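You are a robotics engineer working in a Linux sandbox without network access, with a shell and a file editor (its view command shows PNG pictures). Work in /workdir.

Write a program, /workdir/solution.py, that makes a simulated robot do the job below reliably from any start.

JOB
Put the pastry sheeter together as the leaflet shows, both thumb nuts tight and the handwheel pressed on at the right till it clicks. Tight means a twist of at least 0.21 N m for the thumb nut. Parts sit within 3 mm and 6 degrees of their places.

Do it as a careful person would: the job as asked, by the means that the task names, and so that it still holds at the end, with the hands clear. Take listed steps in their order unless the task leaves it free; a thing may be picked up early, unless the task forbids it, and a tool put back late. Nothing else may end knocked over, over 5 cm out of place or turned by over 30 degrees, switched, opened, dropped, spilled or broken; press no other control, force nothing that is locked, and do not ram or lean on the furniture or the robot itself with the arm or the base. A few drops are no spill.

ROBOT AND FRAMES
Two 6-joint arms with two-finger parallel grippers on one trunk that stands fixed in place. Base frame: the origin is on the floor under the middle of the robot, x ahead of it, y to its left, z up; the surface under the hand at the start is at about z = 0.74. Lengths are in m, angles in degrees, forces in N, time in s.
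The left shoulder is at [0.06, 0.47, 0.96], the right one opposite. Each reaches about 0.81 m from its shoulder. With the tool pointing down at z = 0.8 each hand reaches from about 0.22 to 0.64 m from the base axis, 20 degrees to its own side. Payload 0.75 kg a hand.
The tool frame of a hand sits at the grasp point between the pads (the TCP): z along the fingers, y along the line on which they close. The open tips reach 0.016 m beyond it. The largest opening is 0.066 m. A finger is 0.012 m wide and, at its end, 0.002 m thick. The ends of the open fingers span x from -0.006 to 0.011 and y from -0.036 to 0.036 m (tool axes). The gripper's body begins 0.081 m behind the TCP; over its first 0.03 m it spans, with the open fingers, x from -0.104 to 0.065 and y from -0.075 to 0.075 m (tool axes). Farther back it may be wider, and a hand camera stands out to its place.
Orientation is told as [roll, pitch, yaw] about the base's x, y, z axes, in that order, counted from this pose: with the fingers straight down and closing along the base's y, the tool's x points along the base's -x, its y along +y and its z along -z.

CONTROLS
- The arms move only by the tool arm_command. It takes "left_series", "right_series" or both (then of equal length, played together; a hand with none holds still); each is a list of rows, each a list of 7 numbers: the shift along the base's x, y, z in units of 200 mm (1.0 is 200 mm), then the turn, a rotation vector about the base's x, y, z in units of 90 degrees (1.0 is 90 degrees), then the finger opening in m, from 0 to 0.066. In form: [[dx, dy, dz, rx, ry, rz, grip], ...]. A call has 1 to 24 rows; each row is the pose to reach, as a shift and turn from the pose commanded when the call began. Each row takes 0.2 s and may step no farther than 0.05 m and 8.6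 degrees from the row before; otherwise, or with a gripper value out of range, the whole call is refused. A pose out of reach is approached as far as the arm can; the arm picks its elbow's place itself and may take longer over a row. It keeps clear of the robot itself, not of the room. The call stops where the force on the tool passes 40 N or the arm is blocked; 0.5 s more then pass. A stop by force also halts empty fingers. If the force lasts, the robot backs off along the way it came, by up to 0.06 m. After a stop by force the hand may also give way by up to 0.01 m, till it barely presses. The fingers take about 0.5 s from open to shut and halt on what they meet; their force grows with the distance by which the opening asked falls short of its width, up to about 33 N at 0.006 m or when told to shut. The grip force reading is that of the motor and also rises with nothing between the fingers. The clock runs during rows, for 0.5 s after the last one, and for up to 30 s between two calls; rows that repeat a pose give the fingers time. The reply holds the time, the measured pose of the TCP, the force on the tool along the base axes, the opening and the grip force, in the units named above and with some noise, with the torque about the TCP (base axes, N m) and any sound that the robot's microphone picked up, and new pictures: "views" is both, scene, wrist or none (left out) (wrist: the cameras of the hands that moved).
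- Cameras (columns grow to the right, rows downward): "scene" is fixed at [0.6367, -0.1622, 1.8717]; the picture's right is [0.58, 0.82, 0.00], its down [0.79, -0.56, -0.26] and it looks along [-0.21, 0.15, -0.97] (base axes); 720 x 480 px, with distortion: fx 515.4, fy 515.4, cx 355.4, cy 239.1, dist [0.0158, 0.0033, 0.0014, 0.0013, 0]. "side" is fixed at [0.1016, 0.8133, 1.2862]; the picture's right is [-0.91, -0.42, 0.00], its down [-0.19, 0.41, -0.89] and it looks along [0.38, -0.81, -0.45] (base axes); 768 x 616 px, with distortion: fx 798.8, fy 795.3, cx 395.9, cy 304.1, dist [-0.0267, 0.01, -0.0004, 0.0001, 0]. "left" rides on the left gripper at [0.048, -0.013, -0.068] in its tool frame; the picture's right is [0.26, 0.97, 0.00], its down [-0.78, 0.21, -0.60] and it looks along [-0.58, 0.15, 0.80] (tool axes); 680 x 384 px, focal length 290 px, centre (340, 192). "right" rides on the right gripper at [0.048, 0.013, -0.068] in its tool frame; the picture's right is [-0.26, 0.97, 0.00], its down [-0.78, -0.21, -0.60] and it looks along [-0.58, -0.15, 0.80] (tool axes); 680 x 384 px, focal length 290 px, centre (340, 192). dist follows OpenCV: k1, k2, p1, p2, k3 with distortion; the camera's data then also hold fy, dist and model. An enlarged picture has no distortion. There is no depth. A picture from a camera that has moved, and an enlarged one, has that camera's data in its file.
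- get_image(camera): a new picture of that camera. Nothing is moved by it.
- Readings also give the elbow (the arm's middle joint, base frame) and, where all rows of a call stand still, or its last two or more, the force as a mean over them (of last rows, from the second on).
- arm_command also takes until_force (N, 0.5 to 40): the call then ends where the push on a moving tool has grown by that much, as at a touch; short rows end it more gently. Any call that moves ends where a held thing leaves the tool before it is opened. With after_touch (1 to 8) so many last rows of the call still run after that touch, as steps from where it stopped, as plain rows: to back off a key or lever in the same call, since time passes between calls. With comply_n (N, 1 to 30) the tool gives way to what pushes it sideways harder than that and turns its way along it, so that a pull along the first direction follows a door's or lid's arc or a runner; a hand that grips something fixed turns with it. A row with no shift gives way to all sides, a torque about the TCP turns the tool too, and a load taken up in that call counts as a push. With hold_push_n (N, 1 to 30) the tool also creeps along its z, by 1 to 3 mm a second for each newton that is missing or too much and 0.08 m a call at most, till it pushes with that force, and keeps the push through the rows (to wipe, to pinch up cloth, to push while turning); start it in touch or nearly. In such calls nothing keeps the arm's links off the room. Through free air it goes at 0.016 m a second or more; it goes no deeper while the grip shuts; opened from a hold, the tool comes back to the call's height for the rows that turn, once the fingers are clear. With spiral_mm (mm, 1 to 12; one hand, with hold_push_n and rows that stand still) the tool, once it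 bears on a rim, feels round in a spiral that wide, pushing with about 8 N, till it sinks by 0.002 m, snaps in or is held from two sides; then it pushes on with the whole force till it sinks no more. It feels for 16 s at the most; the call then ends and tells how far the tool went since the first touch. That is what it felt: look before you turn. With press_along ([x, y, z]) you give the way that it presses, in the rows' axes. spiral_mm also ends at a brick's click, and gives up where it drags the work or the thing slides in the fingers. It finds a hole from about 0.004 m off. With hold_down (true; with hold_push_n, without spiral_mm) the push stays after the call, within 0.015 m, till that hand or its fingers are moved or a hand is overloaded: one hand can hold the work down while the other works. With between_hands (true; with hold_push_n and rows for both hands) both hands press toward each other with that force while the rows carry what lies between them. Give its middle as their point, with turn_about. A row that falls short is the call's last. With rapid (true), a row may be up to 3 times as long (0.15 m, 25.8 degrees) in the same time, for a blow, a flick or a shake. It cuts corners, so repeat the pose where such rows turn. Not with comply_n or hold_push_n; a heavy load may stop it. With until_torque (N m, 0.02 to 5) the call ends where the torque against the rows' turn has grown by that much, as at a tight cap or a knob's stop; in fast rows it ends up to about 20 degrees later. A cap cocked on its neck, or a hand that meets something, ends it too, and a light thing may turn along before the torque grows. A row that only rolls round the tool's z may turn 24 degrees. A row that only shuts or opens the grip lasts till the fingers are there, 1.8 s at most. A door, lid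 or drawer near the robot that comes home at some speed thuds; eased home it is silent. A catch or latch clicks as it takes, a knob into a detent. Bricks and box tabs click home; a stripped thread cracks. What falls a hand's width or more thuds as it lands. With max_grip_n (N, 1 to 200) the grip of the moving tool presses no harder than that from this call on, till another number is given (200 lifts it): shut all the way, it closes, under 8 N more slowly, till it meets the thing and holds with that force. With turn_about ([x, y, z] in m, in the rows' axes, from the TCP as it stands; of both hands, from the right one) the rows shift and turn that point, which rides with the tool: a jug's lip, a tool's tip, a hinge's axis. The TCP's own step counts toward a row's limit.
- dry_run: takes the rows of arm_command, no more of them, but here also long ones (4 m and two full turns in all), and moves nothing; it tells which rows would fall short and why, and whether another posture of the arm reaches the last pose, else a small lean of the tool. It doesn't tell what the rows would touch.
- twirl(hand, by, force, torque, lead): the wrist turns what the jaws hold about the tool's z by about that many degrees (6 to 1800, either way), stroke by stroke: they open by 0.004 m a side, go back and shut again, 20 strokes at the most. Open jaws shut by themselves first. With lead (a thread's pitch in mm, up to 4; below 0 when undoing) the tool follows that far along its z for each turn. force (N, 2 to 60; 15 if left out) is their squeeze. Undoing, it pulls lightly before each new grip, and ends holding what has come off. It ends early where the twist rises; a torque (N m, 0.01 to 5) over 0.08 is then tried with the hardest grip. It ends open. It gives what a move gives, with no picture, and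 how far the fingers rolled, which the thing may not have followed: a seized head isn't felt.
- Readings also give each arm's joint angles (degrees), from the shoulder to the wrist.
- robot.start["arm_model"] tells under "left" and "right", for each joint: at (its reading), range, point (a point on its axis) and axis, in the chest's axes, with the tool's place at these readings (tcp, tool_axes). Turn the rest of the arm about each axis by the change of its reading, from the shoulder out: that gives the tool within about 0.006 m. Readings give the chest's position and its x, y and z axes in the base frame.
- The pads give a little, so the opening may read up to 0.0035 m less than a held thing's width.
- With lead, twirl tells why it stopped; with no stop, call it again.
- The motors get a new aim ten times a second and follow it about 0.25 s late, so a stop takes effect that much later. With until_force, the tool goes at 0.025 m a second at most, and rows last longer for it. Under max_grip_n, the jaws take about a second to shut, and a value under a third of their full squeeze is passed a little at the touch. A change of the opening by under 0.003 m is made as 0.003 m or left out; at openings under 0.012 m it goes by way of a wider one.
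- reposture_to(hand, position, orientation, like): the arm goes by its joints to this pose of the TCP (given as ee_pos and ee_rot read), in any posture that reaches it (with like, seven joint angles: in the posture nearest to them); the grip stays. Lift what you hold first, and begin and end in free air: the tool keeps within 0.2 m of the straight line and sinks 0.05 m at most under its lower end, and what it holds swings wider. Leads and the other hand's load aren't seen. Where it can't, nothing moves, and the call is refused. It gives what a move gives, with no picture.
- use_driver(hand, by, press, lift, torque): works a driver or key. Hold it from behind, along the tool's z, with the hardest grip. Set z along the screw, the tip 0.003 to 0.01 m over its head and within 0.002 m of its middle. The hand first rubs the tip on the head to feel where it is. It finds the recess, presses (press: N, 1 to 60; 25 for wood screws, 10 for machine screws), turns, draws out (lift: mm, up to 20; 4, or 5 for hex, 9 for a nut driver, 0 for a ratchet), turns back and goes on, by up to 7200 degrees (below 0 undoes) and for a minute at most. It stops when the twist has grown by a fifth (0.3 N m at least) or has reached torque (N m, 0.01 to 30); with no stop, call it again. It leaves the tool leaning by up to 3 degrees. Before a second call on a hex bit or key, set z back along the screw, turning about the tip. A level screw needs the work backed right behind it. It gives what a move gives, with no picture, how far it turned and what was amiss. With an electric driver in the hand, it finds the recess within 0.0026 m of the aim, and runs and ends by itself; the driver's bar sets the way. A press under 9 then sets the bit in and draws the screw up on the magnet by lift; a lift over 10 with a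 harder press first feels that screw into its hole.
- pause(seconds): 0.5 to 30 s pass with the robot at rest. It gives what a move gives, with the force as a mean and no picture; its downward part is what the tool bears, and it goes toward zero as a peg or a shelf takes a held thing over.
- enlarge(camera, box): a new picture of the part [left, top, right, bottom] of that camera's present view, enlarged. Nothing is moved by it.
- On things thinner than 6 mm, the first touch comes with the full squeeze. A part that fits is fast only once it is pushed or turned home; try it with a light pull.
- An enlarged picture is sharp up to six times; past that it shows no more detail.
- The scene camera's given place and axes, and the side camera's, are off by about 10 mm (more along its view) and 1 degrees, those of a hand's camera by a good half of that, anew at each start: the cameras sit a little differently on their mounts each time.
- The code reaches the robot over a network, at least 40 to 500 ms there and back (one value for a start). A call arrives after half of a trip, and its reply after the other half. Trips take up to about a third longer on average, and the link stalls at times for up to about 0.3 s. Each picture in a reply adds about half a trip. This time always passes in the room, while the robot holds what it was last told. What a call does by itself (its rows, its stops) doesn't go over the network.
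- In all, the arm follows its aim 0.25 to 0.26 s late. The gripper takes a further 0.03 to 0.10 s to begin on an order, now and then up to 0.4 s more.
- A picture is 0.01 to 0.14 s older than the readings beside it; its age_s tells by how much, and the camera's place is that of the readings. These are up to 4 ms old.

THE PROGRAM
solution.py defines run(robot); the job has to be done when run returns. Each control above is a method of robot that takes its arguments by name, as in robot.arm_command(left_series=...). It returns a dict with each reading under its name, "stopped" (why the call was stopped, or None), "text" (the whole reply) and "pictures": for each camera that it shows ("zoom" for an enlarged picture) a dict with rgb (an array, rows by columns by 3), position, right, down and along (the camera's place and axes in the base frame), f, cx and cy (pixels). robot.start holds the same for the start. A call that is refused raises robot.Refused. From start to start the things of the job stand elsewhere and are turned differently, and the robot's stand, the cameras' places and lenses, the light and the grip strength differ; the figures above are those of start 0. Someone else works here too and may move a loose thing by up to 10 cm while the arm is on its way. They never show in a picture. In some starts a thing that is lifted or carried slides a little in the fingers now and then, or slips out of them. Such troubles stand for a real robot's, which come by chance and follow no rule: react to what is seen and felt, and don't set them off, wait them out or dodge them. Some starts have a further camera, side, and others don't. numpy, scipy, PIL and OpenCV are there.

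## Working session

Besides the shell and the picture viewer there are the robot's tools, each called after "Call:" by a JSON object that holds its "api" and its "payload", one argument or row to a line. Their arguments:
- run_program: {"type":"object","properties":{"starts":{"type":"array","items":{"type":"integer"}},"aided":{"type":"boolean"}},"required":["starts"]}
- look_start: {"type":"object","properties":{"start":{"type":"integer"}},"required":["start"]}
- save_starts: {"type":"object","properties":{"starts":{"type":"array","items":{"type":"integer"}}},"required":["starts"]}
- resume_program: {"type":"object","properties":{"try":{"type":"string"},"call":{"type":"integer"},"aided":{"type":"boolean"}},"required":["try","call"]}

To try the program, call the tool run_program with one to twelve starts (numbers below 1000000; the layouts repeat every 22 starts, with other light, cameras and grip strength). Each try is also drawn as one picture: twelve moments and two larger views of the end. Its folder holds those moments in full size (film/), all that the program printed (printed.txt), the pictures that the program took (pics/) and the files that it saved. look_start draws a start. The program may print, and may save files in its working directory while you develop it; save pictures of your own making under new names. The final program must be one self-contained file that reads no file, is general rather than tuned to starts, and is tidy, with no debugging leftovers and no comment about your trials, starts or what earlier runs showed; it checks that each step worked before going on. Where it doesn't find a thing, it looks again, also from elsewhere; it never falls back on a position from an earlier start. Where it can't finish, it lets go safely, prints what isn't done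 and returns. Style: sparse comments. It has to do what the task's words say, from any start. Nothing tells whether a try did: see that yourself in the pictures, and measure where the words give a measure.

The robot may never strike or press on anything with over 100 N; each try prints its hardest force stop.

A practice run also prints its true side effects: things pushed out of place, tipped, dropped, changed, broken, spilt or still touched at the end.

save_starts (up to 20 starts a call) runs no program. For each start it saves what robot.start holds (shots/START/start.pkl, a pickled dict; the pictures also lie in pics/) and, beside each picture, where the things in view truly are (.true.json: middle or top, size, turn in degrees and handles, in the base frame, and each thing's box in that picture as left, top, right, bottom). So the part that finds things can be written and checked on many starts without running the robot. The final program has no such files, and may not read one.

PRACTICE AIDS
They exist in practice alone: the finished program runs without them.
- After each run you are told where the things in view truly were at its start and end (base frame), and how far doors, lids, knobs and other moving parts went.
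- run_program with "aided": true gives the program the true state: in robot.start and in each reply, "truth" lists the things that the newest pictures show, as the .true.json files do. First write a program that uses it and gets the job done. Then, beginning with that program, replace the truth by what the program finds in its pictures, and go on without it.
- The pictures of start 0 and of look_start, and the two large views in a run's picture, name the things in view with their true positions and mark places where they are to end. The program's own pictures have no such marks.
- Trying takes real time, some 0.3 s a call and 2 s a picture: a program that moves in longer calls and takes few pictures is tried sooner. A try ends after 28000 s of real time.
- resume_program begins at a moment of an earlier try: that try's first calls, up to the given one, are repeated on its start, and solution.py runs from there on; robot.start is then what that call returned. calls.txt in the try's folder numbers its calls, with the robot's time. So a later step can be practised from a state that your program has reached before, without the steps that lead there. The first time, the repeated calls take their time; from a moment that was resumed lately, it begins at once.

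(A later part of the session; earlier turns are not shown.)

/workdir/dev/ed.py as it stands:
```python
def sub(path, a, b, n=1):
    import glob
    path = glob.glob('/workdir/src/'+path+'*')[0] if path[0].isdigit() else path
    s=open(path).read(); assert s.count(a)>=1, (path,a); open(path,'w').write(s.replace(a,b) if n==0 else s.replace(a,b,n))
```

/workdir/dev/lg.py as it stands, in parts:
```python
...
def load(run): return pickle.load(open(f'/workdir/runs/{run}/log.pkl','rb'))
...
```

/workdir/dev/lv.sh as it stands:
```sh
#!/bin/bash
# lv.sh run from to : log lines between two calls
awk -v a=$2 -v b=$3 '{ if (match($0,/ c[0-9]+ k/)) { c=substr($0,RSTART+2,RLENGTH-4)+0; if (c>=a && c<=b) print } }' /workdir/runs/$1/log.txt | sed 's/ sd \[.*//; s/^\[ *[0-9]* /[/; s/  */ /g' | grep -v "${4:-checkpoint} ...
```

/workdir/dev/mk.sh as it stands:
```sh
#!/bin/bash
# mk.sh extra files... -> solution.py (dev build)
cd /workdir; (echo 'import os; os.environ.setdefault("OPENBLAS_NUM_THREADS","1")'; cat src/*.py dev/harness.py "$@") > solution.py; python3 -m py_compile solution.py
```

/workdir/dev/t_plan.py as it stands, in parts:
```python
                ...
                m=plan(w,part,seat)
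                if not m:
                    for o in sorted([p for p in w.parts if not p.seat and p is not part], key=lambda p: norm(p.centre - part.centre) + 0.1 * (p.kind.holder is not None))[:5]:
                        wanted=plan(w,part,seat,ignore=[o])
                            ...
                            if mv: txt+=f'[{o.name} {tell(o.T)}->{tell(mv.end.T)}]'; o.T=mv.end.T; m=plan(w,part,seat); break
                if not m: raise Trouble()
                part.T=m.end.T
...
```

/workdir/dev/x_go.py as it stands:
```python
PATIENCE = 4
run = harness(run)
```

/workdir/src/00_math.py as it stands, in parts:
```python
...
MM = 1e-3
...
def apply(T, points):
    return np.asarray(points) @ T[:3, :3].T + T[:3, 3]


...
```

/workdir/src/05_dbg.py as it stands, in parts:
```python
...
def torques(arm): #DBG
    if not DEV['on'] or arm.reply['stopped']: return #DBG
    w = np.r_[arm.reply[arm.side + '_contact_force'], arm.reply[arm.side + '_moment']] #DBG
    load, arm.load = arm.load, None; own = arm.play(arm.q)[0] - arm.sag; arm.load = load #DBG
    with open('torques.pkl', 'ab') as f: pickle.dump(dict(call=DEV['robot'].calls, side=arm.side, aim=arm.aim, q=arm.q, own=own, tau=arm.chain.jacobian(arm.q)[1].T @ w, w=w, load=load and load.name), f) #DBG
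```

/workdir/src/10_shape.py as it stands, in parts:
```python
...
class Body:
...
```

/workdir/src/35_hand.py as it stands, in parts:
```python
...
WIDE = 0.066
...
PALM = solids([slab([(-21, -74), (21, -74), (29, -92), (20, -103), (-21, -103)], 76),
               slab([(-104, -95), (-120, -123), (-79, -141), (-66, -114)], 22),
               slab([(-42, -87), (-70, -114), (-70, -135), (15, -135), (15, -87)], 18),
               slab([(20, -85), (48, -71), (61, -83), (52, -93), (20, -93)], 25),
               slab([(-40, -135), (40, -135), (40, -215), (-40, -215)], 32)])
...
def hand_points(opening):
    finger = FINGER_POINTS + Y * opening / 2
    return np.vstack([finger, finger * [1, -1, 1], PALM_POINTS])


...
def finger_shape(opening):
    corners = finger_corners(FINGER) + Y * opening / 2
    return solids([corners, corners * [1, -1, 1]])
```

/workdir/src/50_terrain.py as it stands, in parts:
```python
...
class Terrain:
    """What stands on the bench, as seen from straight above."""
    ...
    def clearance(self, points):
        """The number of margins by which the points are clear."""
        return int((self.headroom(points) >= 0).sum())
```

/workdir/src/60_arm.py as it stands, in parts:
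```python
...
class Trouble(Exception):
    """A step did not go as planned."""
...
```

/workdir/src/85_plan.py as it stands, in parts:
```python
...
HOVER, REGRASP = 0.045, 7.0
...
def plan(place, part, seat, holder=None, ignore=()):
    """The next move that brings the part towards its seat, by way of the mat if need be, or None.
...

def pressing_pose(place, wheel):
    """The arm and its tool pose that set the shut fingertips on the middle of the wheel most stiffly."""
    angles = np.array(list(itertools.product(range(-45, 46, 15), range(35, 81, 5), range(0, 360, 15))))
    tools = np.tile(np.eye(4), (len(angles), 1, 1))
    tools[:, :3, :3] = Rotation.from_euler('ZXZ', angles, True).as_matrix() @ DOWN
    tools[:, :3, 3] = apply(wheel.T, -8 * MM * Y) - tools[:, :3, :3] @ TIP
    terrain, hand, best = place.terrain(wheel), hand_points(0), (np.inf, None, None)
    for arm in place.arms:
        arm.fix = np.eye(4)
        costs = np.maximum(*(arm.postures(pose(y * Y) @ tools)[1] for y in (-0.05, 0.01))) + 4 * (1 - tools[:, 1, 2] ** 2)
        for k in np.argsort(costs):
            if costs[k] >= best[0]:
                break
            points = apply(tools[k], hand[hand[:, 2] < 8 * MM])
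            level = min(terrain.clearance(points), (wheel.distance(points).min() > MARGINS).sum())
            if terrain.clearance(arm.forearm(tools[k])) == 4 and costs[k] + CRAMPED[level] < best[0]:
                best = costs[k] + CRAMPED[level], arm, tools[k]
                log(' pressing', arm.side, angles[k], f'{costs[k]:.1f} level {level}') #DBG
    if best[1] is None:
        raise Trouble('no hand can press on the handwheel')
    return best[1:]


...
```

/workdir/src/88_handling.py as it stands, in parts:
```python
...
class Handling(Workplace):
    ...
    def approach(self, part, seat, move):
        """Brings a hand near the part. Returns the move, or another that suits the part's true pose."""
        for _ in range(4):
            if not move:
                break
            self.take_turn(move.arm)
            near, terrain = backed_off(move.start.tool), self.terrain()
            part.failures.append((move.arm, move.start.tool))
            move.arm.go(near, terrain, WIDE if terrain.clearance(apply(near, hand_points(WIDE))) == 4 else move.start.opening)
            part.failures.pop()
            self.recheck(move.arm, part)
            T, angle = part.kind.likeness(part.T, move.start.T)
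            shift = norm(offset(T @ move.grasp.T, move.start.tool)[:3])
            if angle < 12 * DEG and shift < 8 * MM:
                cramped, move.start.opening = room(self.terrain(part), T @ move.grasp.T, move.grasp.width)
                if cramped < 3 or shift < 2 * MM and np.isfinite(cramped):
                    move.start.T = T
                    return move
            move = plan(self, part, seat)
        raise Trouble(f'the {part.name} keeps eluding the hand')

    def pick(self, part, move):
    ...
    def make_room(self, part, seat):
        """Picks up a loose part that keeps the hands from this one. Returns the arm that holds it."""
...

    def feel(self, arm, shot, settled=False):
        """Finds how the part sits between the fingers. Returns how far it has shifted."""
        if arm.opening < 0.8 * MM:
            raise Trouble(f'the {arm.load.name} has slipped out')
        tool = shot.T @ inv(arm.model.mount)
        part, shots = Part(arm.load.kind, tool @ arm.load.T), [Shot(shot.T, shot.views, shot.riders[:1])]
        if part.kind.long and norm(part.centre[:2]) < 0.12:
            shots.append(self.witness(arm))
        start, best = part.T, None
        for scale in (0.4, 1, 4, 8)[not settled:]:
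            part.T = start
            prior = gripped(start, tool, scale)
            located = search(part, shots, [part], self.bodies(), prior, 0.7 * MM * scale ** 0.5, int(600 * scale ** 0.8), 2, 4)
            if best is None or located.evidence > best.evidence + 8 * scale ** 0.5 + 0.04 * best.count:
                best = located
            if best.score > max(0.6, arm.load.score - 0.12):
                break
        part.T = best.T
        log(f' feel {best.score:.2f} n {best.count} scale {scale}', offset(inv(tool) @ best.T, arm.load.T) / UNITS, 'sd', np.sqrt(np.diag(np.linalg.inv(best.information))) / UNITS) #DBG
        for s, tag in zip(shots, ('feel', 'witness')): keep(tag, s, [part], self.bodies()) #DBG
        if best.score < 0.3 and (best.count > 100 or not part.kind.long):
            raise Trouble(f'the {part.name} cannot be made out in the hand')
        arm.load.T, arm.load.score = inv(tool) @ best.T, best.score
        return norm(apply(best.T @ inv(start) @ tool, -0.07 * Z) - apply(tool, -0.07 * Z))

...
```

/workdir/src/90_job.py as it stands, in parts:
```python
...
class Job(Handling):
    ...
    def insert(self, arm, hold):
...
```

```bash
cd /workdir && cat > /tmp/e4.py <<'EOF'
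import sys; sys.path.insert(0,'dev')
from ed import sub
s=open('src/88_handling.py').read()
a=s.index('        if not move:\n            return self.make_room'); b=s.index('    def feel(')
s=s[:a]+'''        if not move or move.cost > 3 * REGRASP:
            other, aside = make_room(self, part, seat, move.cost if move else np.inf)
            if other:
                return self.pick(other, self.approach(other, None, aside))
        if not move:
            raise Trouble(f'no grasp takes the {part.name} to its place')
        return self.pick(part, self.approach(part, seat, move))

'''+s[b:]
open('src/88_handling.py','w').write(s)
sub('85', '''def pressing_pose(''', '''def make_room(place, part, seat, limit):
    """A loose part that bars a route cheaper than limit, and the move that puts it aside."""
    others = [p for p in place.parts if not p.seat and p is not part and p.kind.holder is None]
    wanted = plan(place, part, seat, ignore=others)
    if wanted:
        points = np.vstack([apply(h.tool, hand_points(h.opening)) for h in wanted.holds]
                           + [apply(h.T, part.kind.skin) for h in wanted.holds[1:-1:2]])
        others = [p for p in others if Terrain([p]).clearance(points[points[:, 2] > -5 * MM]) < 4]
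        place.reserved = [Body(shape, T) for h in wanted.holds
                          for shape, T in ((part.shape, h.T), (PALM, h.tool), (finger_shape(WIDE), h.tool))]
        for other in others if wanted.cost + 3 * len(others) < limit else ():
            if move := plan(place, other, None):
                return other, move
    place.reserved = []
    return None, None


def pressing_pose(''')
s=open('dev/t_plan.py').read()
a=s.index("                if not m:\n"); b=s.index("                if not m: raise")
s=s[:a]+'''                for _ in range(5):
                    w.reserved=[]
                    if m and m.cost<=3*REGRASP: break
                    o,mv=make_room(w,part,seat,m.cost if m else np.inf); w.reserved=[]
                    if not o: break
                    txt+=f'[{o.name[:3]} {(o.T[:2,3]/MM).round()}->{(mv.end.T[:2,3]/MM).round()}]'; o.T=mv.end.T; m=plan(w,part,seat)
'''+s[b:]
open('dev/t_plan.py','w').write(s)
EOF
python3 /tmp/e4.py; cd dev && export OMP_NUM_THREADS=1 && (python3 t_plan.py 20 14 1 > /tmp/a.txt 2>&1 & python3 t_plan.py 3 21 > /tmp/b.txt 2>&1; wait; cat /tmp/a.txt /tmp/b.txt)
```

```text
20 R1/7w45k7 LR10/45 LR9/30 [gap [-151.  117.]->[-135.  -30.]]LR18/15 R3/30 R0/0 LR17/30 R3/45 LR8/0 R3/10w2k0 R3/20w2k0 R2/0 LR8/30 R1/40s11 R1/40s11 R5/60r2pr10 49s
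14 R2/7w45k7 LR10/45 LR11/30 LR18/0 LR9/15 R1/15 LR22/0 LR9/45 R3/30 R3/0w2k0 R3/0w2k0 R4/45 R6/45 R1/30s11 RR11/60s11 R8/60r2pr10 51s
1 RL18/33w3k14 LL13/45 LR11/45 L12/47 L2/45 LR10/45 L4/33 L1/30 RR9/45 RL26/41w2k12 R4/30w2k0 L3/45 L4/60 R5/60s11 RR11/60s10 R4/60r2pr20 44s
3 R2/7w45k7 R4/45 LR10/30 [top [-161.  130.]->[-165.  355.]]LR15/21 L3/60 R2/15 L12/52 L2/60 LR8/0 R3/10w2k0 R2/0w2k0 R2/0 LR9/30 R1/30s11 R0/10s11 R5/60r2pr15 48s
21 R3/7w45k7 LR11/45 R3/30 [top [-119.  120.]->[  70. -405.]]LR16/33 L4/60 R1/0 LR13/21 R4/30 R1/0 R4/20w2k0 R3/40w2k0 R2/0 LR8/45 R1/30s11 R1/20s11 R6/60r2pr15 44s
```

```bash
cd /workdir && dev/mk.sh dev/x_go.py && python3 -m pyflakes solution.py 2>/dev/null | head
```

```text
(no output)
```

Call:
{"api": "run_program", "payload": {
  "starts": [42,52]
}}

```text
start 42: the program ran to its end; ended at 1907 s after 1002 calls; force stops 0; side effects: none; picture: runs/030_start42/film.png
truly, at the start (base frame, m): flour pan middle [0.341, -0.461, 0.763], turned -104.0 degrees; lower bearing middle [0.408, 0.298, 0.768], turned 139.0 degrees; lower bearing middle [0.491, 0.279, 0.768], turned -121.0 degrees; gap block middle [0.383, -0.01, 0.775], turned 167.0 degrees; gap block middle [0.379, 0.111, 0.775], turned 168.0 degrees; top block middle [0.442, 0.022, 0.768], turned -98.0 degrees; top block middle [0.49, -0.009, 0.768], turned -128.0 degrees; steel roller middle [0.58, 0.109, 0.777], turned -14.0 degrees; wooden roller middle [0.66, 0.097, 0.777], turned -14.0 degrees; dough table middle [0.426, -0.452, 0.766], turned -104.0 degrees; dough table middle [0.558, -0.525, 0.765], turned -59.0 degrees; finger guard middle [0.336, -0.119, 0.777], turned -104.0 degrees; bridge plate middle [0.501, 0.138,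 0.777], turned -104.0 degrees; thumb nut middle [0.215, -0.453, 0.764], turned -55.0 degrees; thumb nut middle [0.256, -0.502, 0.764], turned -27.0 degrees; handwheel middle [0.308, -0.317, 0.793], turned -14.0 degrees
truly, at the end (base frame, m): flour pan middle [0.5, -0.162, 0.778], turned 75.0 degrees; lower bearing middle [0.48, -0.244, 0.808], turned 76.0 degrees; lower bearing middle [0.522, -0.079, 0.808], turned 75.0 degrees; gap block middle [0.479, -0.244, 0.842], turned 75.0 degrees; gap block middle [0.523, -0.079, 0.842], turned 75.0 degrees; top block middle [0.523, -0.079, 0.876], turned -105.0 degrees; top block middle [0.48, -0.244, 0.876], turned 75.0 degrees; steel roller middle [0.5, -0.168, 0.815], turned 166.0 degrees; wooden roller middle [0.502, -0.16, 0.856], turned 165.0 degrees; dough table middle [0.561, -0.176, 0.832], turned 75.0 degrees; dough table middle [0.441, -0.145, 0.832], turned -104.0 degrees; finger guard middle [0.466, -0.153, 0.871], turned -105.0 degrees; bridge plate middle [0.501, -0.161, 0.904], turned -105.0 degrees; thumb nut middle [0.502, -0.074, 0.905], turned 112.0 degrees; thumb nut middle [0.5, -0.249, 0.905], turned -111.0 degrees; handwheel middle [0.471, -0.28, 0.815], turned -14.0 degrees
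The left thumb nut holds 0.44 N m.
The right thumb nut holds 0.49 N m.
The handwheel has clicked.
The sheeter is put together.

start 52: the program ran to its end; ended at 1828 s after 950 calls; force stops 0; side effects: none; picture: runs/030_start52/film.png
truly, at the start (base frame, m): flour pan middle [0.441, -0.336, 0.763], turned -92.0 degrees; lower bearing middle [0.54, 0.442, 0.75], turned 42.0 degrees; lower bearing middle [0.361, 0.174, 0.768], turned -24.0 degrees; gap block middle [0.379, 0.395, 0.775], turned -66.0 degrees; gap block middle [0.356, 0.282, 0.775], turned -155.0 degrees; top block middle [0.47, 0.132, 0.768], turned -157.0 degrees; top block middle [0.325, 0.086, 0.768], turned 143.0 degrees; steel roller middle [0.548, 0.273, 0.777], turned -2.0 degrees; wooden roller middle [0.628, 0.279, 0.777], turned -2.0 degrees; dough table middle [0.522, -0.308, 0.766], turned -92.0 degrees; dough table middle [0.64, -0.371, 0.766], turned -117.0 degrees; finger guard middle [0.36, -0.004, 0.777], turned -92.0 degrees; bridge plate middle [0.464, 0.283, 0.777], turned -92.0 degrees; thumb nut middle [0.362, -0.304, 0.764], turned -92.0 degrees; thumb nut middle [0.358, -0.429, 0.764], turned 31.0 degrees; handwheel middle [0.377, -0.203, 0.793], turned -2.0 degrees
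truly, at the end (base frame, m): flour pan middle [0.53, -0.009, 0.778], turned -92.0 degrees; lower bearing middle [0.528, -0.094, 0.808], turned -92.0 degrees; lower bearing middle [0.533, 0.077, 0.808], turned -92.0 degrees; gap block middle [0.533, 0.077, 0.842], turned 88.0 degrees; gap block middle [0.528, -0.094, 0.842], turned -92.0 degrees; top block middle [0.532, 0.077, 0.876], turned -92.0 degrees; top block middle [0.528, -0.093, 0.876], turned 88.0 degrees; steel roller middle [0.53, -0.016, 0.815], turned -1.0 degrees; wooden roller middle [0.53, -0.009, 0.856], turned -2.0 degrees; dough table middle [0.592, -0.01, 0.832], turned -92.0 degrees; dough table middle [0.468, -0.007, 0.832], turned -92.0 degrees; finger guard middle [0.495, -0.007, 0.871], turned -92.0 degrees; bridge plate middle [0.531, -0.009, 0.904], turned -91.0 degrees; thumb nut middle [0.549, -0.094, 0.905], turned 148.0 degrees; thumb nut middle [0.512, 0.077, 0.905], turned -48.0 degrees; handwheel middle [0.527, -0.132, 0.814], turned -2.0 degrees
The left thumb nut holds 0.39 N m.
The right thumb nut holds 0.39 N m.
Giving up: the handwheel has not clicked.
Not done: handwheel.
```

```bash
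cd /workdir; for s in 42 52; do echo == $s; grep -h "TROUBLE\|END\|adrift\|  ! " runs/030_start$s/log.txt | cut -c1-150; done; grep -n "== handwheel" runs/030_start52/log.txt | head -1; awk '/== handwheel/{f=1} f' runs/030_start52/log.txt | grep -v "press \[" | cut -c1-170 | head -60
```

```text
== 42
[ 579 c260 k80] TROUBLE the steel roller is no longer where it was
[1380 c577 k187] TROUBLE the finger guard does not enter
[1432 c602 k200] TROUBLE the finger guard has shifted in the fingers
[1578 c658 k224] TROUBLE the finger guard does not enter
[2550 c861 k269] TROUBLE the right thumb nut has turned in the fingers
[3446 c966 k278]   adrift [ 0.58 -0.1  -0.1  -0.13  0.22  0.14]
[3472 c973 k279]   adrift [ 0.18  0.11 -0.32  1.09  0.12 -1.13]
[3540 c994 k284]    ! arm_command None ['heard: snap']
[3562 c1002 k288] END cpu 145 rss 328
== 52
[ 201 c110 k49] TROUBLE the flour pan does not sit right
[ 233 c118 k51] TROUBLE the flour pan keeps eluding the hand
[ 273 c127 k53] TROUBLE the flour pan keeps eluding the hand
[ 304 c135 k55] TROUBLE the flour pan keeps eluding the hand
[ 363 c153 k60]   adrift [-0.1  -1.18  2.39 -0.07 -1.47 -0.23]
[ 368 c158 k63]   adrift [-0.19 -0.72  1.32  0.22 -0.61 -0.3 ]
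[ 576 c260 k92]   adrift [ 1.33  0.07  0.11 -1.   -0.12  1.67]
[ 985 c444 k147]   adrift [-0.29 -0.54  1.28  0.16 -0.94 -0.76]
[1035 c465 k154] TROUBLE the dough table is no longer where it was
[1122 c509 k169]   adrift [-0.22 -0.04  0.36  0.58  0.04 -1.13]
[1223 c562 k190]   adrift [-0.65  0.18  0.29  0.62 -0.41 -1.08]
[1250 c575 k192]    ! arm_command stopped in row 12 (right hand): the held thing left the tool; the commanded pose is now the measured one ['heard: th
[1250 c575 k192] TROUBLE the right arm was stopped: stopped in row 12 (right hand): the held thing left the tool; the commanded pose is now the measur
[1253 c577 k192]   adrift [ 2.91 -0.02 -1.77 -2.23  1.5   3.01]
[1296 c596 k198] TROUBLE the thumb nut keeps eluding the hand
[1340 c612 k202] TROUBLE the thumb nut keeps eluding the hand
[1382 c628 k205]   adrift [-0.05  0.11  0.1  -1.02  0.22  1.35]
[1417 c644 k209]   adrift [ 0.17 -0.55  0.95 -0.39 -0.96  0.36]
[2070 c724 k218]   adrift [ 0.63  0.15  0.09 -0.36 -0.19  0.59]
[2157 c763 k225]    ! arm_command stopped in row 17 (right hand): the held thing left the tool; the commanded pose is now the measured one []
[2157 c763 k225] TROUBLE the right arm was stopped: stopped in row 17 (right hand): the held thing left the tool; the commanded pose is now the measur
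[2163 c766 k225]   adrift [ 2.17  0.8  -2.77 -1.92  2.67  3.48]
[2947 c907 k250] TROUBLE the handwheel has not clicked
[2981 c917 k253] TROUBLE the handwheel has not clicked
[3010 c926 k256] TROUBLE the handwheel has not clicked
[3045 c937 k259] TROUBLE the handwheel has not clicked
[3094 c949 k262] TROUBLE the handwheel has not clicked
[3099 c950 k262] END cpu 218 rss 371
528:[2805 c874 k241] == handwheel
[2805 c874 k241] == handwheel
[2805 c874 k241]  plan handwheel: right g25 w14 cost 4.6 via 0 [0.0, 4.1] tilt [1, 60] open 20 rel 5 
[2811 c877 k241]  recheck handwheel 0.85 0.85 n 501 p=[-148.  -189.9   36.9] r=[ 0.1  2.9 -0. ] by [-0.23  0.15 -1.1 ]
[2815 c879 k242]  at grasp [-0.22  0.23  0.92 -0.09 -0.22 -0.25]
[2820 c880 k242]  shut 13.6 of 14.0 force 29.6 [-0.19  0.34  0.45  0.11 -0.03 -0.16]
[2827 c883 k242]  feel 0.82 n 531 scale 1 [-0.08 -0.32 -0.55  0.61 -0.44 -0.01] sd [0.13 0.04 0.24 0.06 3.04 0.09]
[2828 c883 k243]  plan handwheel: right g42 w14 cost 3.9 via 0 [3.9] tilt [60] open 20 rel 2 
[2842 c886 k243]   sight right wrong 0.5 score 0.69 n 275 [ 0.49  0.78  0.13  0.05 -0.01 -0.19]
[2842 c886 k244]  feel 0.86 n 540 scale 0.4 [-0.04 -0.02 -0.    0.07 -0.02 -0.01] sd [0.24 0.03 0.15 0.08 1.26 0.06]
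[2844 c887 k245]   above [  2.16 -22.13   0.93   0.34  -0.46  -0.4 ]
[2852 c888 k245]   peck  [  1.16 -11.37   0.01   0.11  -0.63  -0.4 ]
[2862 c889 k245]   down  0 [ 0.96 -2.59 -0.43  0.3  -0.1  -0.41]
[2878 c894 k245]   sight right wrong 0.5 score 0.78 n 251 [ 0.23 -0.05 -0.43 -0.04 -0.08  0.02]
[2878 c894 k246]  inspect handwheel 0.84 n 603 [ 0.7  -2.64 -1.24  0.82  0.   -0.1 ] sd [0.26 0.03 0.12 0.07 0.61 0.05]
[2878 c894 k247] checkpoint 894
[2878 c894 k247] == handwheel
[2878 c894 k247]  pressing right [ 0 70 60] 0.8 level 1
[2878 c894 k247]  pressing right [ 0 70 45] 0.8 level 2
[2878 c894 k247]  pressing right [  0  70 225] 0.8 level 3
[2888 c897 k247]   sight right wrong 0.5 score 0.67 n 104 [ 0.17  0.54  0.12 -0.06 -0.09  0.13]
[2947 c907 k248]   sight right wrong 0.5 score 0.85 n 219 [ 0.42 -0.17  0.17  0.06  0.01  0.14]
[2947 c907 k249]  inspect handwheel 0.87 n 1030 [ 0.68 -0.41 -1.1   0.42  0.    0.08] sd [0.03 0.06 0.03 0.1  0.18 0.11]
[2947 c907 k250] TROUBLE the handwheel has not clicked
[2947 c907 k250] checkpoint 907
[2947 c907 k250] == handwheel
[2947 c907 k250]  pressing right [ 0 70 60] 0.8 level 1
[2947 c907 k250]  pressing right [ 0 70 45] 0.8 level 2
[2947 c907 k250]  pressing right [  0  70 225] 0.8 level 3
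[2951 c910 k250]   sight right wrong 0.5 score 0.67 n 114 [ 0.4   0.3   0.22 -0.03 -0.14  0.16]
[2981 c917 k251]   sight right wrong 0.5 score 0.81 n 215 [ 0.6  -0.29  0.01  0.07  0.    0.08]
[2981 c917 k252]  inspect handwheel 0.87 n 1048 [ 0.33 -0.35 -1.09  0.25 -0.   -0.09] sd [0.03 0.06 0.03 0.1  0.18 0.11]
[2981 c917 k253] TROUBLE the handwheel has not clicked
[2981 c917 k253] checkpoint 917
[2981 c917 k253] == handwheel
[2981 c917 k253]  pressing right [ 0 70 60] 0.8 level 1
[2981 c917 k253]  pressing right [ 0 70 45] 0.8 level 2
[2981 c917 k253]  pressing right [  0  70 225] 0.8 level 3
[2985 c920 k253]   sight right wrong 0.5 score 0.66 n 116 [ 0.23  0.32  0.24 -0.01 -0.14  0.17]
[3010 c926 k254]   sight right wrong 0.5 score 0.82 n 229 [ 0.22 -0.3   0.14  0.05  0.04  0.09]
[3010 c926 k255]  inspect handwheel 0.87 n 1027 [ 0.18 -0.36 -1.04  0.28  0.   -0.11] sd [0.03 0.06 0.03 0.1  0.18 0.11]
[3010 c926 k256] TROUBLE the handwheel has not clicked
[3010 c926 k256] checkpoint 926
[3010 c926 k256] == handwheel
[3010 c926 k256]  pressing right [ 0 70 60] 0.8 level 1
[3010 c926 k256]  pressing right [ 0 70 45] 0.8 level 2
[3010 c926 k256]  pressing right [  0  70 225] 0.8 level 3
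[3013 c929 k256]   sight right wrong 0.5 score 0.70 n 115 [ 0.52 -0.17  0.56  0.02 -0.12  0.09]
[3045 c937 k257]   sight right wrong 0.5 score 0.82 n 224 [ 0.59 -0.33  0.09  0.06  0.01  0.1 ]
[3045 c937 k258]  inspect handwheel 0.86 n 1045 [-0.05 -0.44 -1.01  0.26  0.   -0.19] sd [0.03 0.06 0.03 0.1  0.18 0.1 ]
[3045 c937 k259] TROUBLE the handwheel has not clicked
[3045 c937 k259] checkpoint 937
[3045 c937 k259] == handwheel
[3045 c937 k259]  pressing right [ 0 70 60] 0.8 level 1
[3045 c937 k259]  pressing right [ 0 70 45] 0.8 level 2
[3045 c937 k259]  pressing right [  0  70 225] 0.8 level 3
[3048 c940 k259]   sight right wrong 0.5 score 0.69 n 116 [ 0.28 -0.24  0.46  0.01 -0.12  0.11]
[3094 c949 k260]   sight right wrong 0.5 score 0.81 n 223 [ 0.42 -0.24 -0.04  0.11  0.    0.1 ]
[3094 c949 k261]  inspect handwheel 0.88 n 1038 [ 0.75 -0.67 -1.12  0.86  0.    0.16] sd [0.03 0.06 0.03 0.1  0.18 0.1 ]
[3094 c949 k262] TROUBLE the handwheel has not clicked
[3094 c949 k262] checkpoint 949
```

```bash
cd /workdir && awk '/== handwheel/{f=1} f' runs/030_start52/log.txt | grep "press \[" | cut -c1-170 | head -14; echo; awk '/== handwheel/{f=1} f' runs/030_start42/log.txt | grep "press\|inspect\|snap" | cut -c1-170; for r in runs/02[0-8]*; do grep -h "inspect handwheel" $r/log.txt 2>/dev/null| tail -1 | cut -c1-110; done; python3 - <<'EOF'
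import pickle,numpy as np
np.set_printoptions(suppress=True,precision=1,linewidth=170)
for r,a,b in (('030_start52',897,906),('030_start52',940,948),('030_start42',986,996)):
    f=open(f'/workdir/runs/{r}/torques.pkl','rb')
    while True:
        try: d=pickle.load(f)
        except EOFError: break
        if a<=d['call']<=b: print(d['call'],d['w'][:3],np.degrees(d['q']))
EOF
```

```text
[2897 c899 k248]   press [0. 2. 0.] torque [ 0.92 -0.09 -0.18  0.09  0.1  -0.  ] lead [ 0.65 -0.41 -0.26  0.15 -0.34  0.25]
[2903 c900 k248]   press [0. 5. 0.] torque [ 2.29 -0.22 -0.44  0.23  0.25 -0.  ] lead [ 1.16 -0.84 -0.25  0.38 -0.06 -0.09]
[2910 c901 k248]   press [0. 8. 0.] torque [ 3.67 -0.35 -0.7   0.36  0.4  -0.01] lead [ 1.67 -1.15 -0.29  0.44  0.07 -0.1 ]
[2917 c902 k248]   press [ 0. 11.  0.] torque [ 5.05 -0.47 -0.97  0.5   0.55 -0.01] lead [ 2.17 -1.29 -0.29  0.53  0.1  -0.1 ]
[2925 c903 k248]   press [ 0. 14.  0.] torque [ 6.43 -0.6  -1.23  0.63  0.7  -0.01] lead [ 2.7  -1.45 -0.25  0.61  0.09 -0.02]
[2934 c904 k248]   press [ 0. 17.  0.] torque [ 7.8  -0.73 -1.49  0.77  0.85 -0.01] lead [ 3.06 -0.84 -0.18  0.16  0.08 -0.13]
[2958 c912 k251]   press [0. 2. 0.] torque [ 0.92 -0.09 -0.18  0.09  0.1  -0.  ] lead [ 0.89  0.03 -0.22  0.31 -0.07 -0.16]
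[2966 c913 k251]   press [0. 5. 0.] torque [ 2.29 -0.22 -0.45  0.23  0.25 -0.  ] lead [ 1.39 -0.46 -0.02  0.29  0.16 -0.34]
[2971 c914 k251]   press [0. 8. 0.] torque [ 3.67 -0.35 -0.71  0.36  0.4  -0.01] lead [ 1.86 -0.66 -0.21  0.11  0.26 -0.22]
[2991 c922 k254]   press [0. 2. 0.] torque [ 0.92 -0.09 -0.18  0.09  0.1  -0.  ] lead [ 0.88 -0.   -0.37  0.38  0.11 -0.28]
[2999 c923 k254]   press [0. 5. 0.] torque [ 2.29 -0.22 -0.45  0.23  0.25 -0.  ] lead [ 1.39 -0.41  0.13  0.27 -0.02 -0.44]
[3018 c931 k257]   press [0. 2. 0.] torque [ 0.92 -0.09 -0.18  0.09  0.1  -0.  ] lead [ 0.94 -0.14 -0.6   0.35 -0.11  0.02]
[3023 c932 k257]   press [0. 5. 0.] torque [ 2.29 -0.22 -0.45  0.23  0.25 -0.  ] lead [ 1.42 -0.6  -0.77  0.29  0.12 -0.02]
[3029 c933 k257]   press [0. 8. 0.] torque [ 3.66 -0.35 -0.72  0.36  0.4  -0.01] lead [ 1.92 -0.87 -0.58  0.63  0.31 -0.34]

[3498 c984 k282]  inspect handwheel 0.73 n 648 [ 0.13 -0.78  0.17  2.39 -0.    0.52] sd [0.16 0.03 0.28 0.06 0.53 0.07]
[3498 c984 k283]  pressing right [15 80 60] 0.5 level 1
[3498 c984 k283]  pressing right [ 0 80 45] 0.9 level 3
[3514 c989 k284]   press [0. 2. 0.] torque [ 0.68 -0.06 -0.14  0.03  0.07  0.  ] lead [ 0.94 -0.13 -0.32  0.31 -0.06 -0.08]
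[3520 c990 k284]   press [0. 5. 0.] torque [ 1.71 -0.15 -0.35  0.07  0.19  0.  ] lead [ 1.29 -0.43 -0.49  0.34  0.09 -0.11]
[3525 c991 k284]   press [0. 8. 0.] torque [ 2.73 -0.24 -0.55  0.11  0.3   0.  ] lead [ 1.64 -0.66 -0.57  0.29  0.14 -0.05]
[3530 c992 k284]   press [ 0. 11.  0.] torque [ 3.75 -0.33 -0.76  0.15  0.41  0.  ] lead [ 2.   -0.85 -0.61  0.33  0.25 -0.06]
[3535 c993 k284]   press [ 0. 14.  0.] torque [ 4.78 -0.42 -0.97  0.2   0.52  0.01] lead [ 2.29 -0.96 -0.54  0.4   0.32 -0.1 ]
[3540 c994 k284]    ! arm_command None ['heard: snap']
[3540 c994 k284]   press [ 0. 17.  0.] torque [ 5.8  -0.51 -1.18  0.24  0.63  0.01] lead [ 2.6  -1.06 -0.5   0.49  0.39 -0.15]
[3551 c997 k285]  inspect handwheel 0.89 n 768 [ 0.8  -0.36 -0.56 -0.04 -0.    0.59] sd [0.59 1.71 0.14 0.27 5.96 0.22]
[3559 c1001 k287]  inspect handwheel 0.88 n 1627 [ 1.2   0.89 -0.46 -0.14  0.    0.23] sd [0.02 0.02 0.02 0.04 0.24 0.05]
[2668 c694 k188]  inspect handwheel 0.85 n 872 [ 0.03  0.86 -0.34 -0.06  0.    0.34] sd [0.03 0.08 0.04 0.12 0
898 [-8.4 -2.5  3.3] [16.3 51.5 85.  86.  64.3 91.6]
899 [-5.4 -6.1 -0.3] [16.9 51.4 84.8 86.1 64.1 92.2]
900 [ -2.7 -10.1  -1.7] [16.9 51.5 84.6 86.  64.  92.5]
901 [-1.7 -9.8 -3.6] [16.9 51.5 84.5 86.1 64.1 92.5]
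902 [ -3.5 -14.3  -3.5] [16.9 51.5 84.4 86.1 64.2 92.5]
903 [ -1.  -15.3  -3.1] [16.9 51.6 84.3 86.1 64.3 92.4]
904 [ -2.6 -18.1  -0.1] [17.  50.9 84.2 86.7 64.4 92.5]
905 [ 8.5  1.7 -5.2] [11.9 50.  88.4 83.9 67.4 89.3]
941 [-8.  -2.6  3.9] [16.8 51.2 85.  85.7 63.5 92.9]
942 [-0.2 -5.3 -0.4] [17.  51.2 84.8 86.5 63.4 92.5]
943 [-0.3 -6.9 -0.3] [17.  51.2 84.8 86.9 63.3 92. ]
944 [ -0.2 -11.   -2.6] [17.  51.2 84.7 86.9 63.4 92.6]
945 [ -0.8 -12.8  -1.1] [17.  51.  84.8 87.1 63.3 92.5]
946 [ -3.4 -16.7  -1.5] [17.1 50.8 84.2 86.6 63.8 92.7]
947 [ 8.8  2.8 -5.6] [12.2 49.6 88.4 83.6 66.7 89.8]
986 [-1.3 -0.2  3.5] [  -8.6   43.6  117.2   88.    77.4 -117.1]
988 [-4.9 -0.4  3.8] [  -1.8   43.8  116.2   94.4   75.  -116.2]
989 [-3.7 -6.9 -2.1] [  -1.4   43.8  116.1   95.    74.9 -116.4]
990 [-5.8 -9.  -1.2] [  -1.4   43.8  116.    95.    74.9 -116.3]
991 [ -4.7 -12.8  -4.1] [  -1.3   43.8  116.    95.1   75.  -116.4]
992 [ -4.  -15.8  -5.1] [  -1.3   43.8  116.    95.2   75.  -116.4]
993 [ -8.3 -16.4  -3.8] [  -1.2   43.8  115.9   95.1   75.  -116.3]
994 [-10.  -21.2  -4.5] [  -1.2   43.8  115.8   95.1   75.  -116.3]
995 [ 4.5  0.1 -5.8] [  -8.3   43.5  117.5   88.4   77.3 -117.6]
```

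View /workdir/runs/030_start52/film.png

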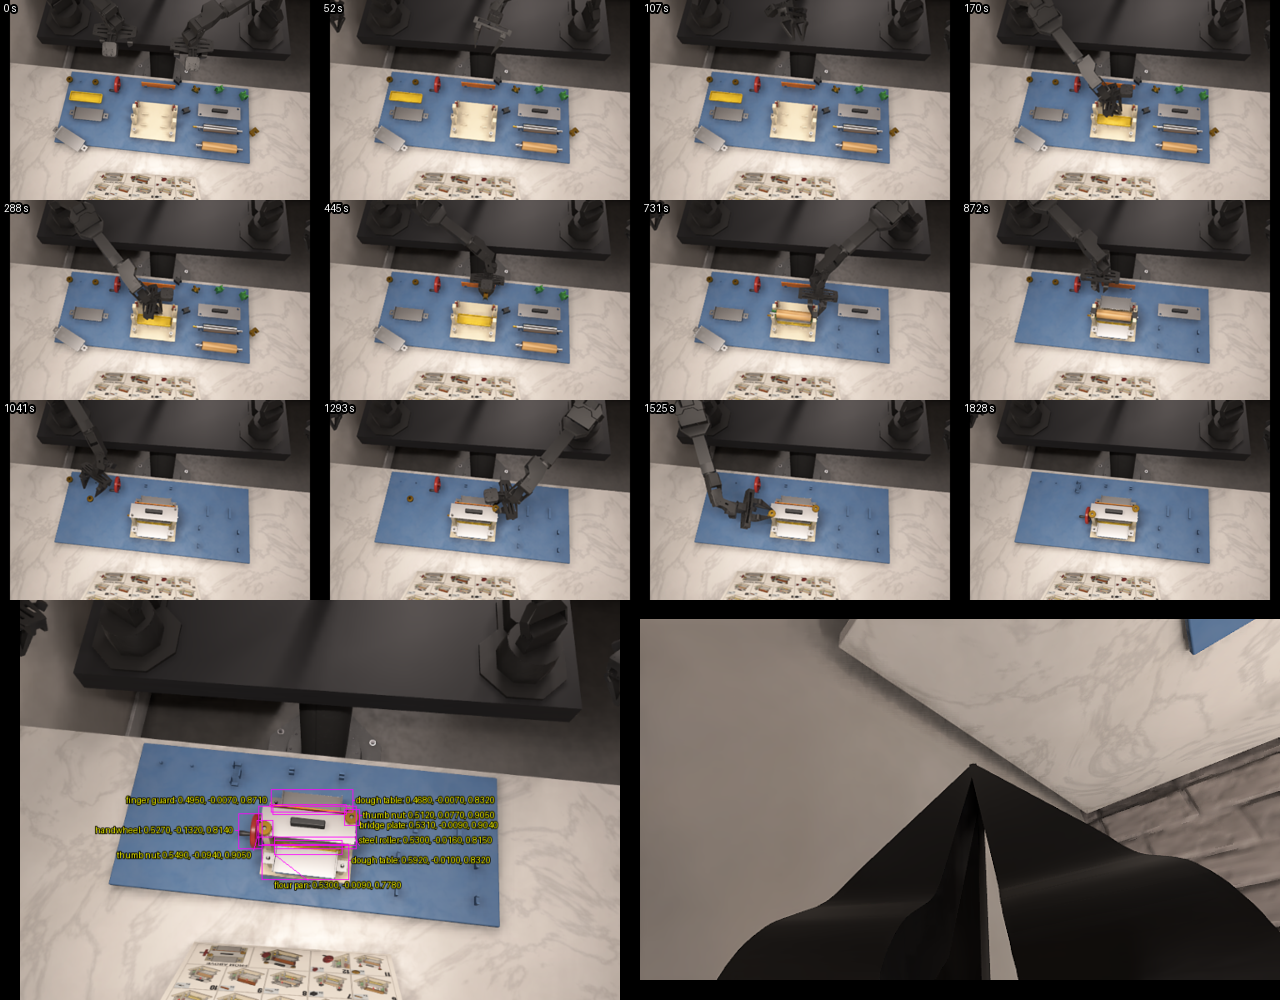

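```bash
cd /workdir && dev/lv.sh 030_start52 88 170 'plan\|feel\|peck\|down\|inspect\|recheck\|identify\|TROUBLE\|shut' 160
```

```text
[c90 k38] above [ 0. -0.65 12. -0.21 -0.25 0.09]
[c92 k38] sight right wrong 0.7 score 0.80 n 344 [ 0.27 -1.51 -0.08 0.02 0.08 -0. ]
[c104 k43] sight right wrong 0.7 score 0.82 n 1153 [ 0.49 -1.81 0.65 -0.04 0.07 0.08]
[c107 k45] sight right wrong 0.6 score 0.80 n 1532 [-1.04 -0.94 -0.33 0.04 -0.18 0.06]
[c110 k47] sight right wrong 0.5 score 0.82 n 1799 [-0.82 -0.56 -0.17 0.01 -0.11 0.02]
[c110 k49] checkpoint 110
[c110 k49] == flour pan
[c118 k51] checkpoint 118
[c118 k51] == flour pan
[c127 k53] checkpoint 127
[c127 k53] == flour pan
[c135 k55] checkpoint 135
[c135 k55] == flour pan
[c147 k58] at grasp [-0.34 -1.2 0.01 -0.04 0.21 -0.23]
[c153 k60] adrift [-0.1 -1.18 2.39 -0.07 -1.47 -0.23]
[c156 k60] sight right wrong 0.5 score 0.78 n 842 [ 0.94 -0.94 0.27 -0.04 0.09 0.34]
[c158 k63] adrift [-0.19 -0.72 1.32 0.22 -0.61 -0.3 ]
[c158 k63] above [ -1.11 -0.77 126.53 0.11 0.02 0.06]
[c163 k65] above [-0.26 -1.35 10.17 -0.45 0.29 -0.03]
[c165 k65] sight right wrong 0.5 score 0.81 n 305 [ 0.18 -0.65 0.24 -0.09 0.04 0.1 ]
```

```bash
cd /workdir && cat dev/lv.sh; dev/lv.sh 030_start52 88 175 'sight\|checkpoint\|==\|above' 160
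```

```text
#!/bin/bash
# lv.sh run from to : log lines between two calls
awk -v a=$2 -v b=$3 '{ if (match($0,/ c[0-9]+ k/)) { c=substr($0,RSTART+2,RLENGTH-4)+0; if (c>=a && c<=b) print } }' /workdir/runs/$1/log.txt | sed 's/ sd \[.*//; s/^\[ *[0-9]* /[/; s/  */ /g' | grep -v "${4:-checkpoint}" | cut -c1-${5:-140}
[c89 k36] feel 0.86 n 529 scale 0.4 [ 0.08 -0.18 0.23 0.2 0.04 -0.15]
[c93 k39] feel 0.84 n 490 scale 0.4 [-0.51 -0.09 0.45 0.01 -0.29 -0.34]
[c94 k41] peck [ 2. -1.02 -0.2 -0.19 -0.41 -0.15]
[c97 k41] feel 0.84 n 479 scale 0.4 [ 0.2 0.04 -0.23 0.06 -0.05 0.01]
[c98 k43] down 0 [ 1. 2.04 7.48 0.31 -0.66 0.19]
[c99 k43] down 5 [ 2.41 -0.26 0.1 0.27 -0.49 -0.14]
[c104 k44] inspect flour pan 0.75 n 362 [ 2.72 0.71 3.68 0.44 -7.27 0.27]
[c107 k46] inspect flour pan 0.82 n 911 [ 3.03 -0.57 3.24 -0. -8.03 0.16]
[c110 k48] inspect flour pan 0.81 n 1407 [ 3. -0.59 3.25 0.03 -7.61 0.18]
[c110 k49] TROUBLE the flour pan does not sit right
[c115 k49] recheck flour pan 0.89 0.66 n 271 p=[ 1.7 -1.5 20.8] r=[-11.1 0.3 179.6] by [-1.2 -0.9 2.56]
[c115 k50] plan flour pan: right g178 w3 cost 14.4 via 0 [3.2, 9.4] tilt [31, 33] open 16 rel 2 
[c118 k50] recheck flour pan 0.90 0.90 n 318 p=[ 1.8 -1.2 19.5] r=[-13.9 1.2 178.8] by [-0.16 0.42 -1.36]
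[c118 k51] TROUBLE the flour pan keeps eluding the hand
[c124 k51] recheck flour pan 0.89 0.67 n 270 p=[ 1.3 -1.5 20.7] r=[-11. 0.5 179.5] by [-0.24 -0.37 1.27]
[c124 k52] plan flour pan: right g178 w3 cost 14.4 via 0 [3.3, 9.4] tilt [30, 33] open 16 rel 2 
[c127 k52] recheck flour pan 0.91 0.91 n 317 p=[ 2. -1. 19.4] r=[-13.9 1.1 178.8] by [ 0.41 0.51 -1.3 ]
[c127 k53] TROUBLE the flour pan keeps eluding the hand
[c132 k53] recheck flour pan 0.89 0.67 n 272 p=[ 1.4 -1.4 20.4] r=[-11.2 0.5 179.5] by [-0.36 -0.44 1.03]
[c132 k54] plan flour pan: right g178 w3 cost 14.4 via 0 [3.2, 9.4] tilt [30, 33] open 16 rel 2 
[c135 k54] recheck flour pan 0.89 0.89 n 328 p=[ 1.9 -0.9 19.3] r=[-14. 1.4 178.7] by [ 0.31 0.6 -1.2 ]
[c135 k55] TROUBLE the flour pan keeps eluding the hand
[c140 k55] recheck flour pan 0.88 0.66 n 266 p=[ 1.4 -1.6 20.9] r=[-10.8 0.4 179.5] by [-0.23 -0.75 1.68]
[c140 k56] plan flour pan: right g178 w3 cost 14.4 via 0 [3.3, 9.4] tilt [30, 33] open 16 rel 2 
[c143 k56] recheck flour pan 0.88 0.88 n 317 p=[ 2. -1. 19.5] r=[-14. 1.2 178.8] by [ 0.29 0.6 -1.42]
[c143 k57] plan flour pan: right g178 w3 cost 18.7 via 0 [7.5, 9.4] tilt [30, 33] open 16 rel 2 
[c145 k57] recheck flour pan 0.89 0.89 n 313 p=[ 2.5 -1.3 18.8] r=[-12.4 -0.3 179.6] by [ 0.7 -0.38 -0.73]
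[c147 k58] at grasp [-0.34 -1.2 0.01 -0.04 0.21 -0.23]
[c148 k58] shut 1.9 of 2.6 force 30.4 [ 0.14 -0.1 0.01 0.08 0.04 -0.22]
[c152 k58] feel 0.84 n 465 scale 1 [-0.7 0.05 1.77 -0.04 0.15 -0.24]
[c152 k60] plan flour pan: right g204 w3 cost 14.5 via 0 [14.5] tilt [31] open 16 rel 1 
[c153 k60] adrift [-0.1 -1.18 2.39 -0.07 -1.47 -0.23]
[c157 k61] feel 0.85 n 491 scale 0.4 [-0.46 0.42 -0.33 -0.29 0.44 0.51]
[c158 k63] adrift [-0.19 -0.72 1.32 0.22 -0.61 -0.3 ]
[c159 k63] peck [ 0.26 -0.49 111.26 -0.2 0.08 -0.15]
[c162 k63] feel 0.84 n 482 scale 0.4 [-0.32 -0.08 0.25 -0.08 -0.05 -0.05]
[c166 k66] feel 0.86 n 454 scale 0.4 [ 0.19 -0.16 0.1 0.08 -0.22 -0.21]
[c167 k68] peck [ 1.74 1.5 2.68 0.36 -0.59 -0.05]
[c170 k68] feel 0.83 n 450 scale 0.4 [ 0.1 0.02 -0.01 0.18 -0.06 -0.07]
[c173 k70] peck [-0.67 -1.06 -0.01 -0.05 0.06 0.13]
```

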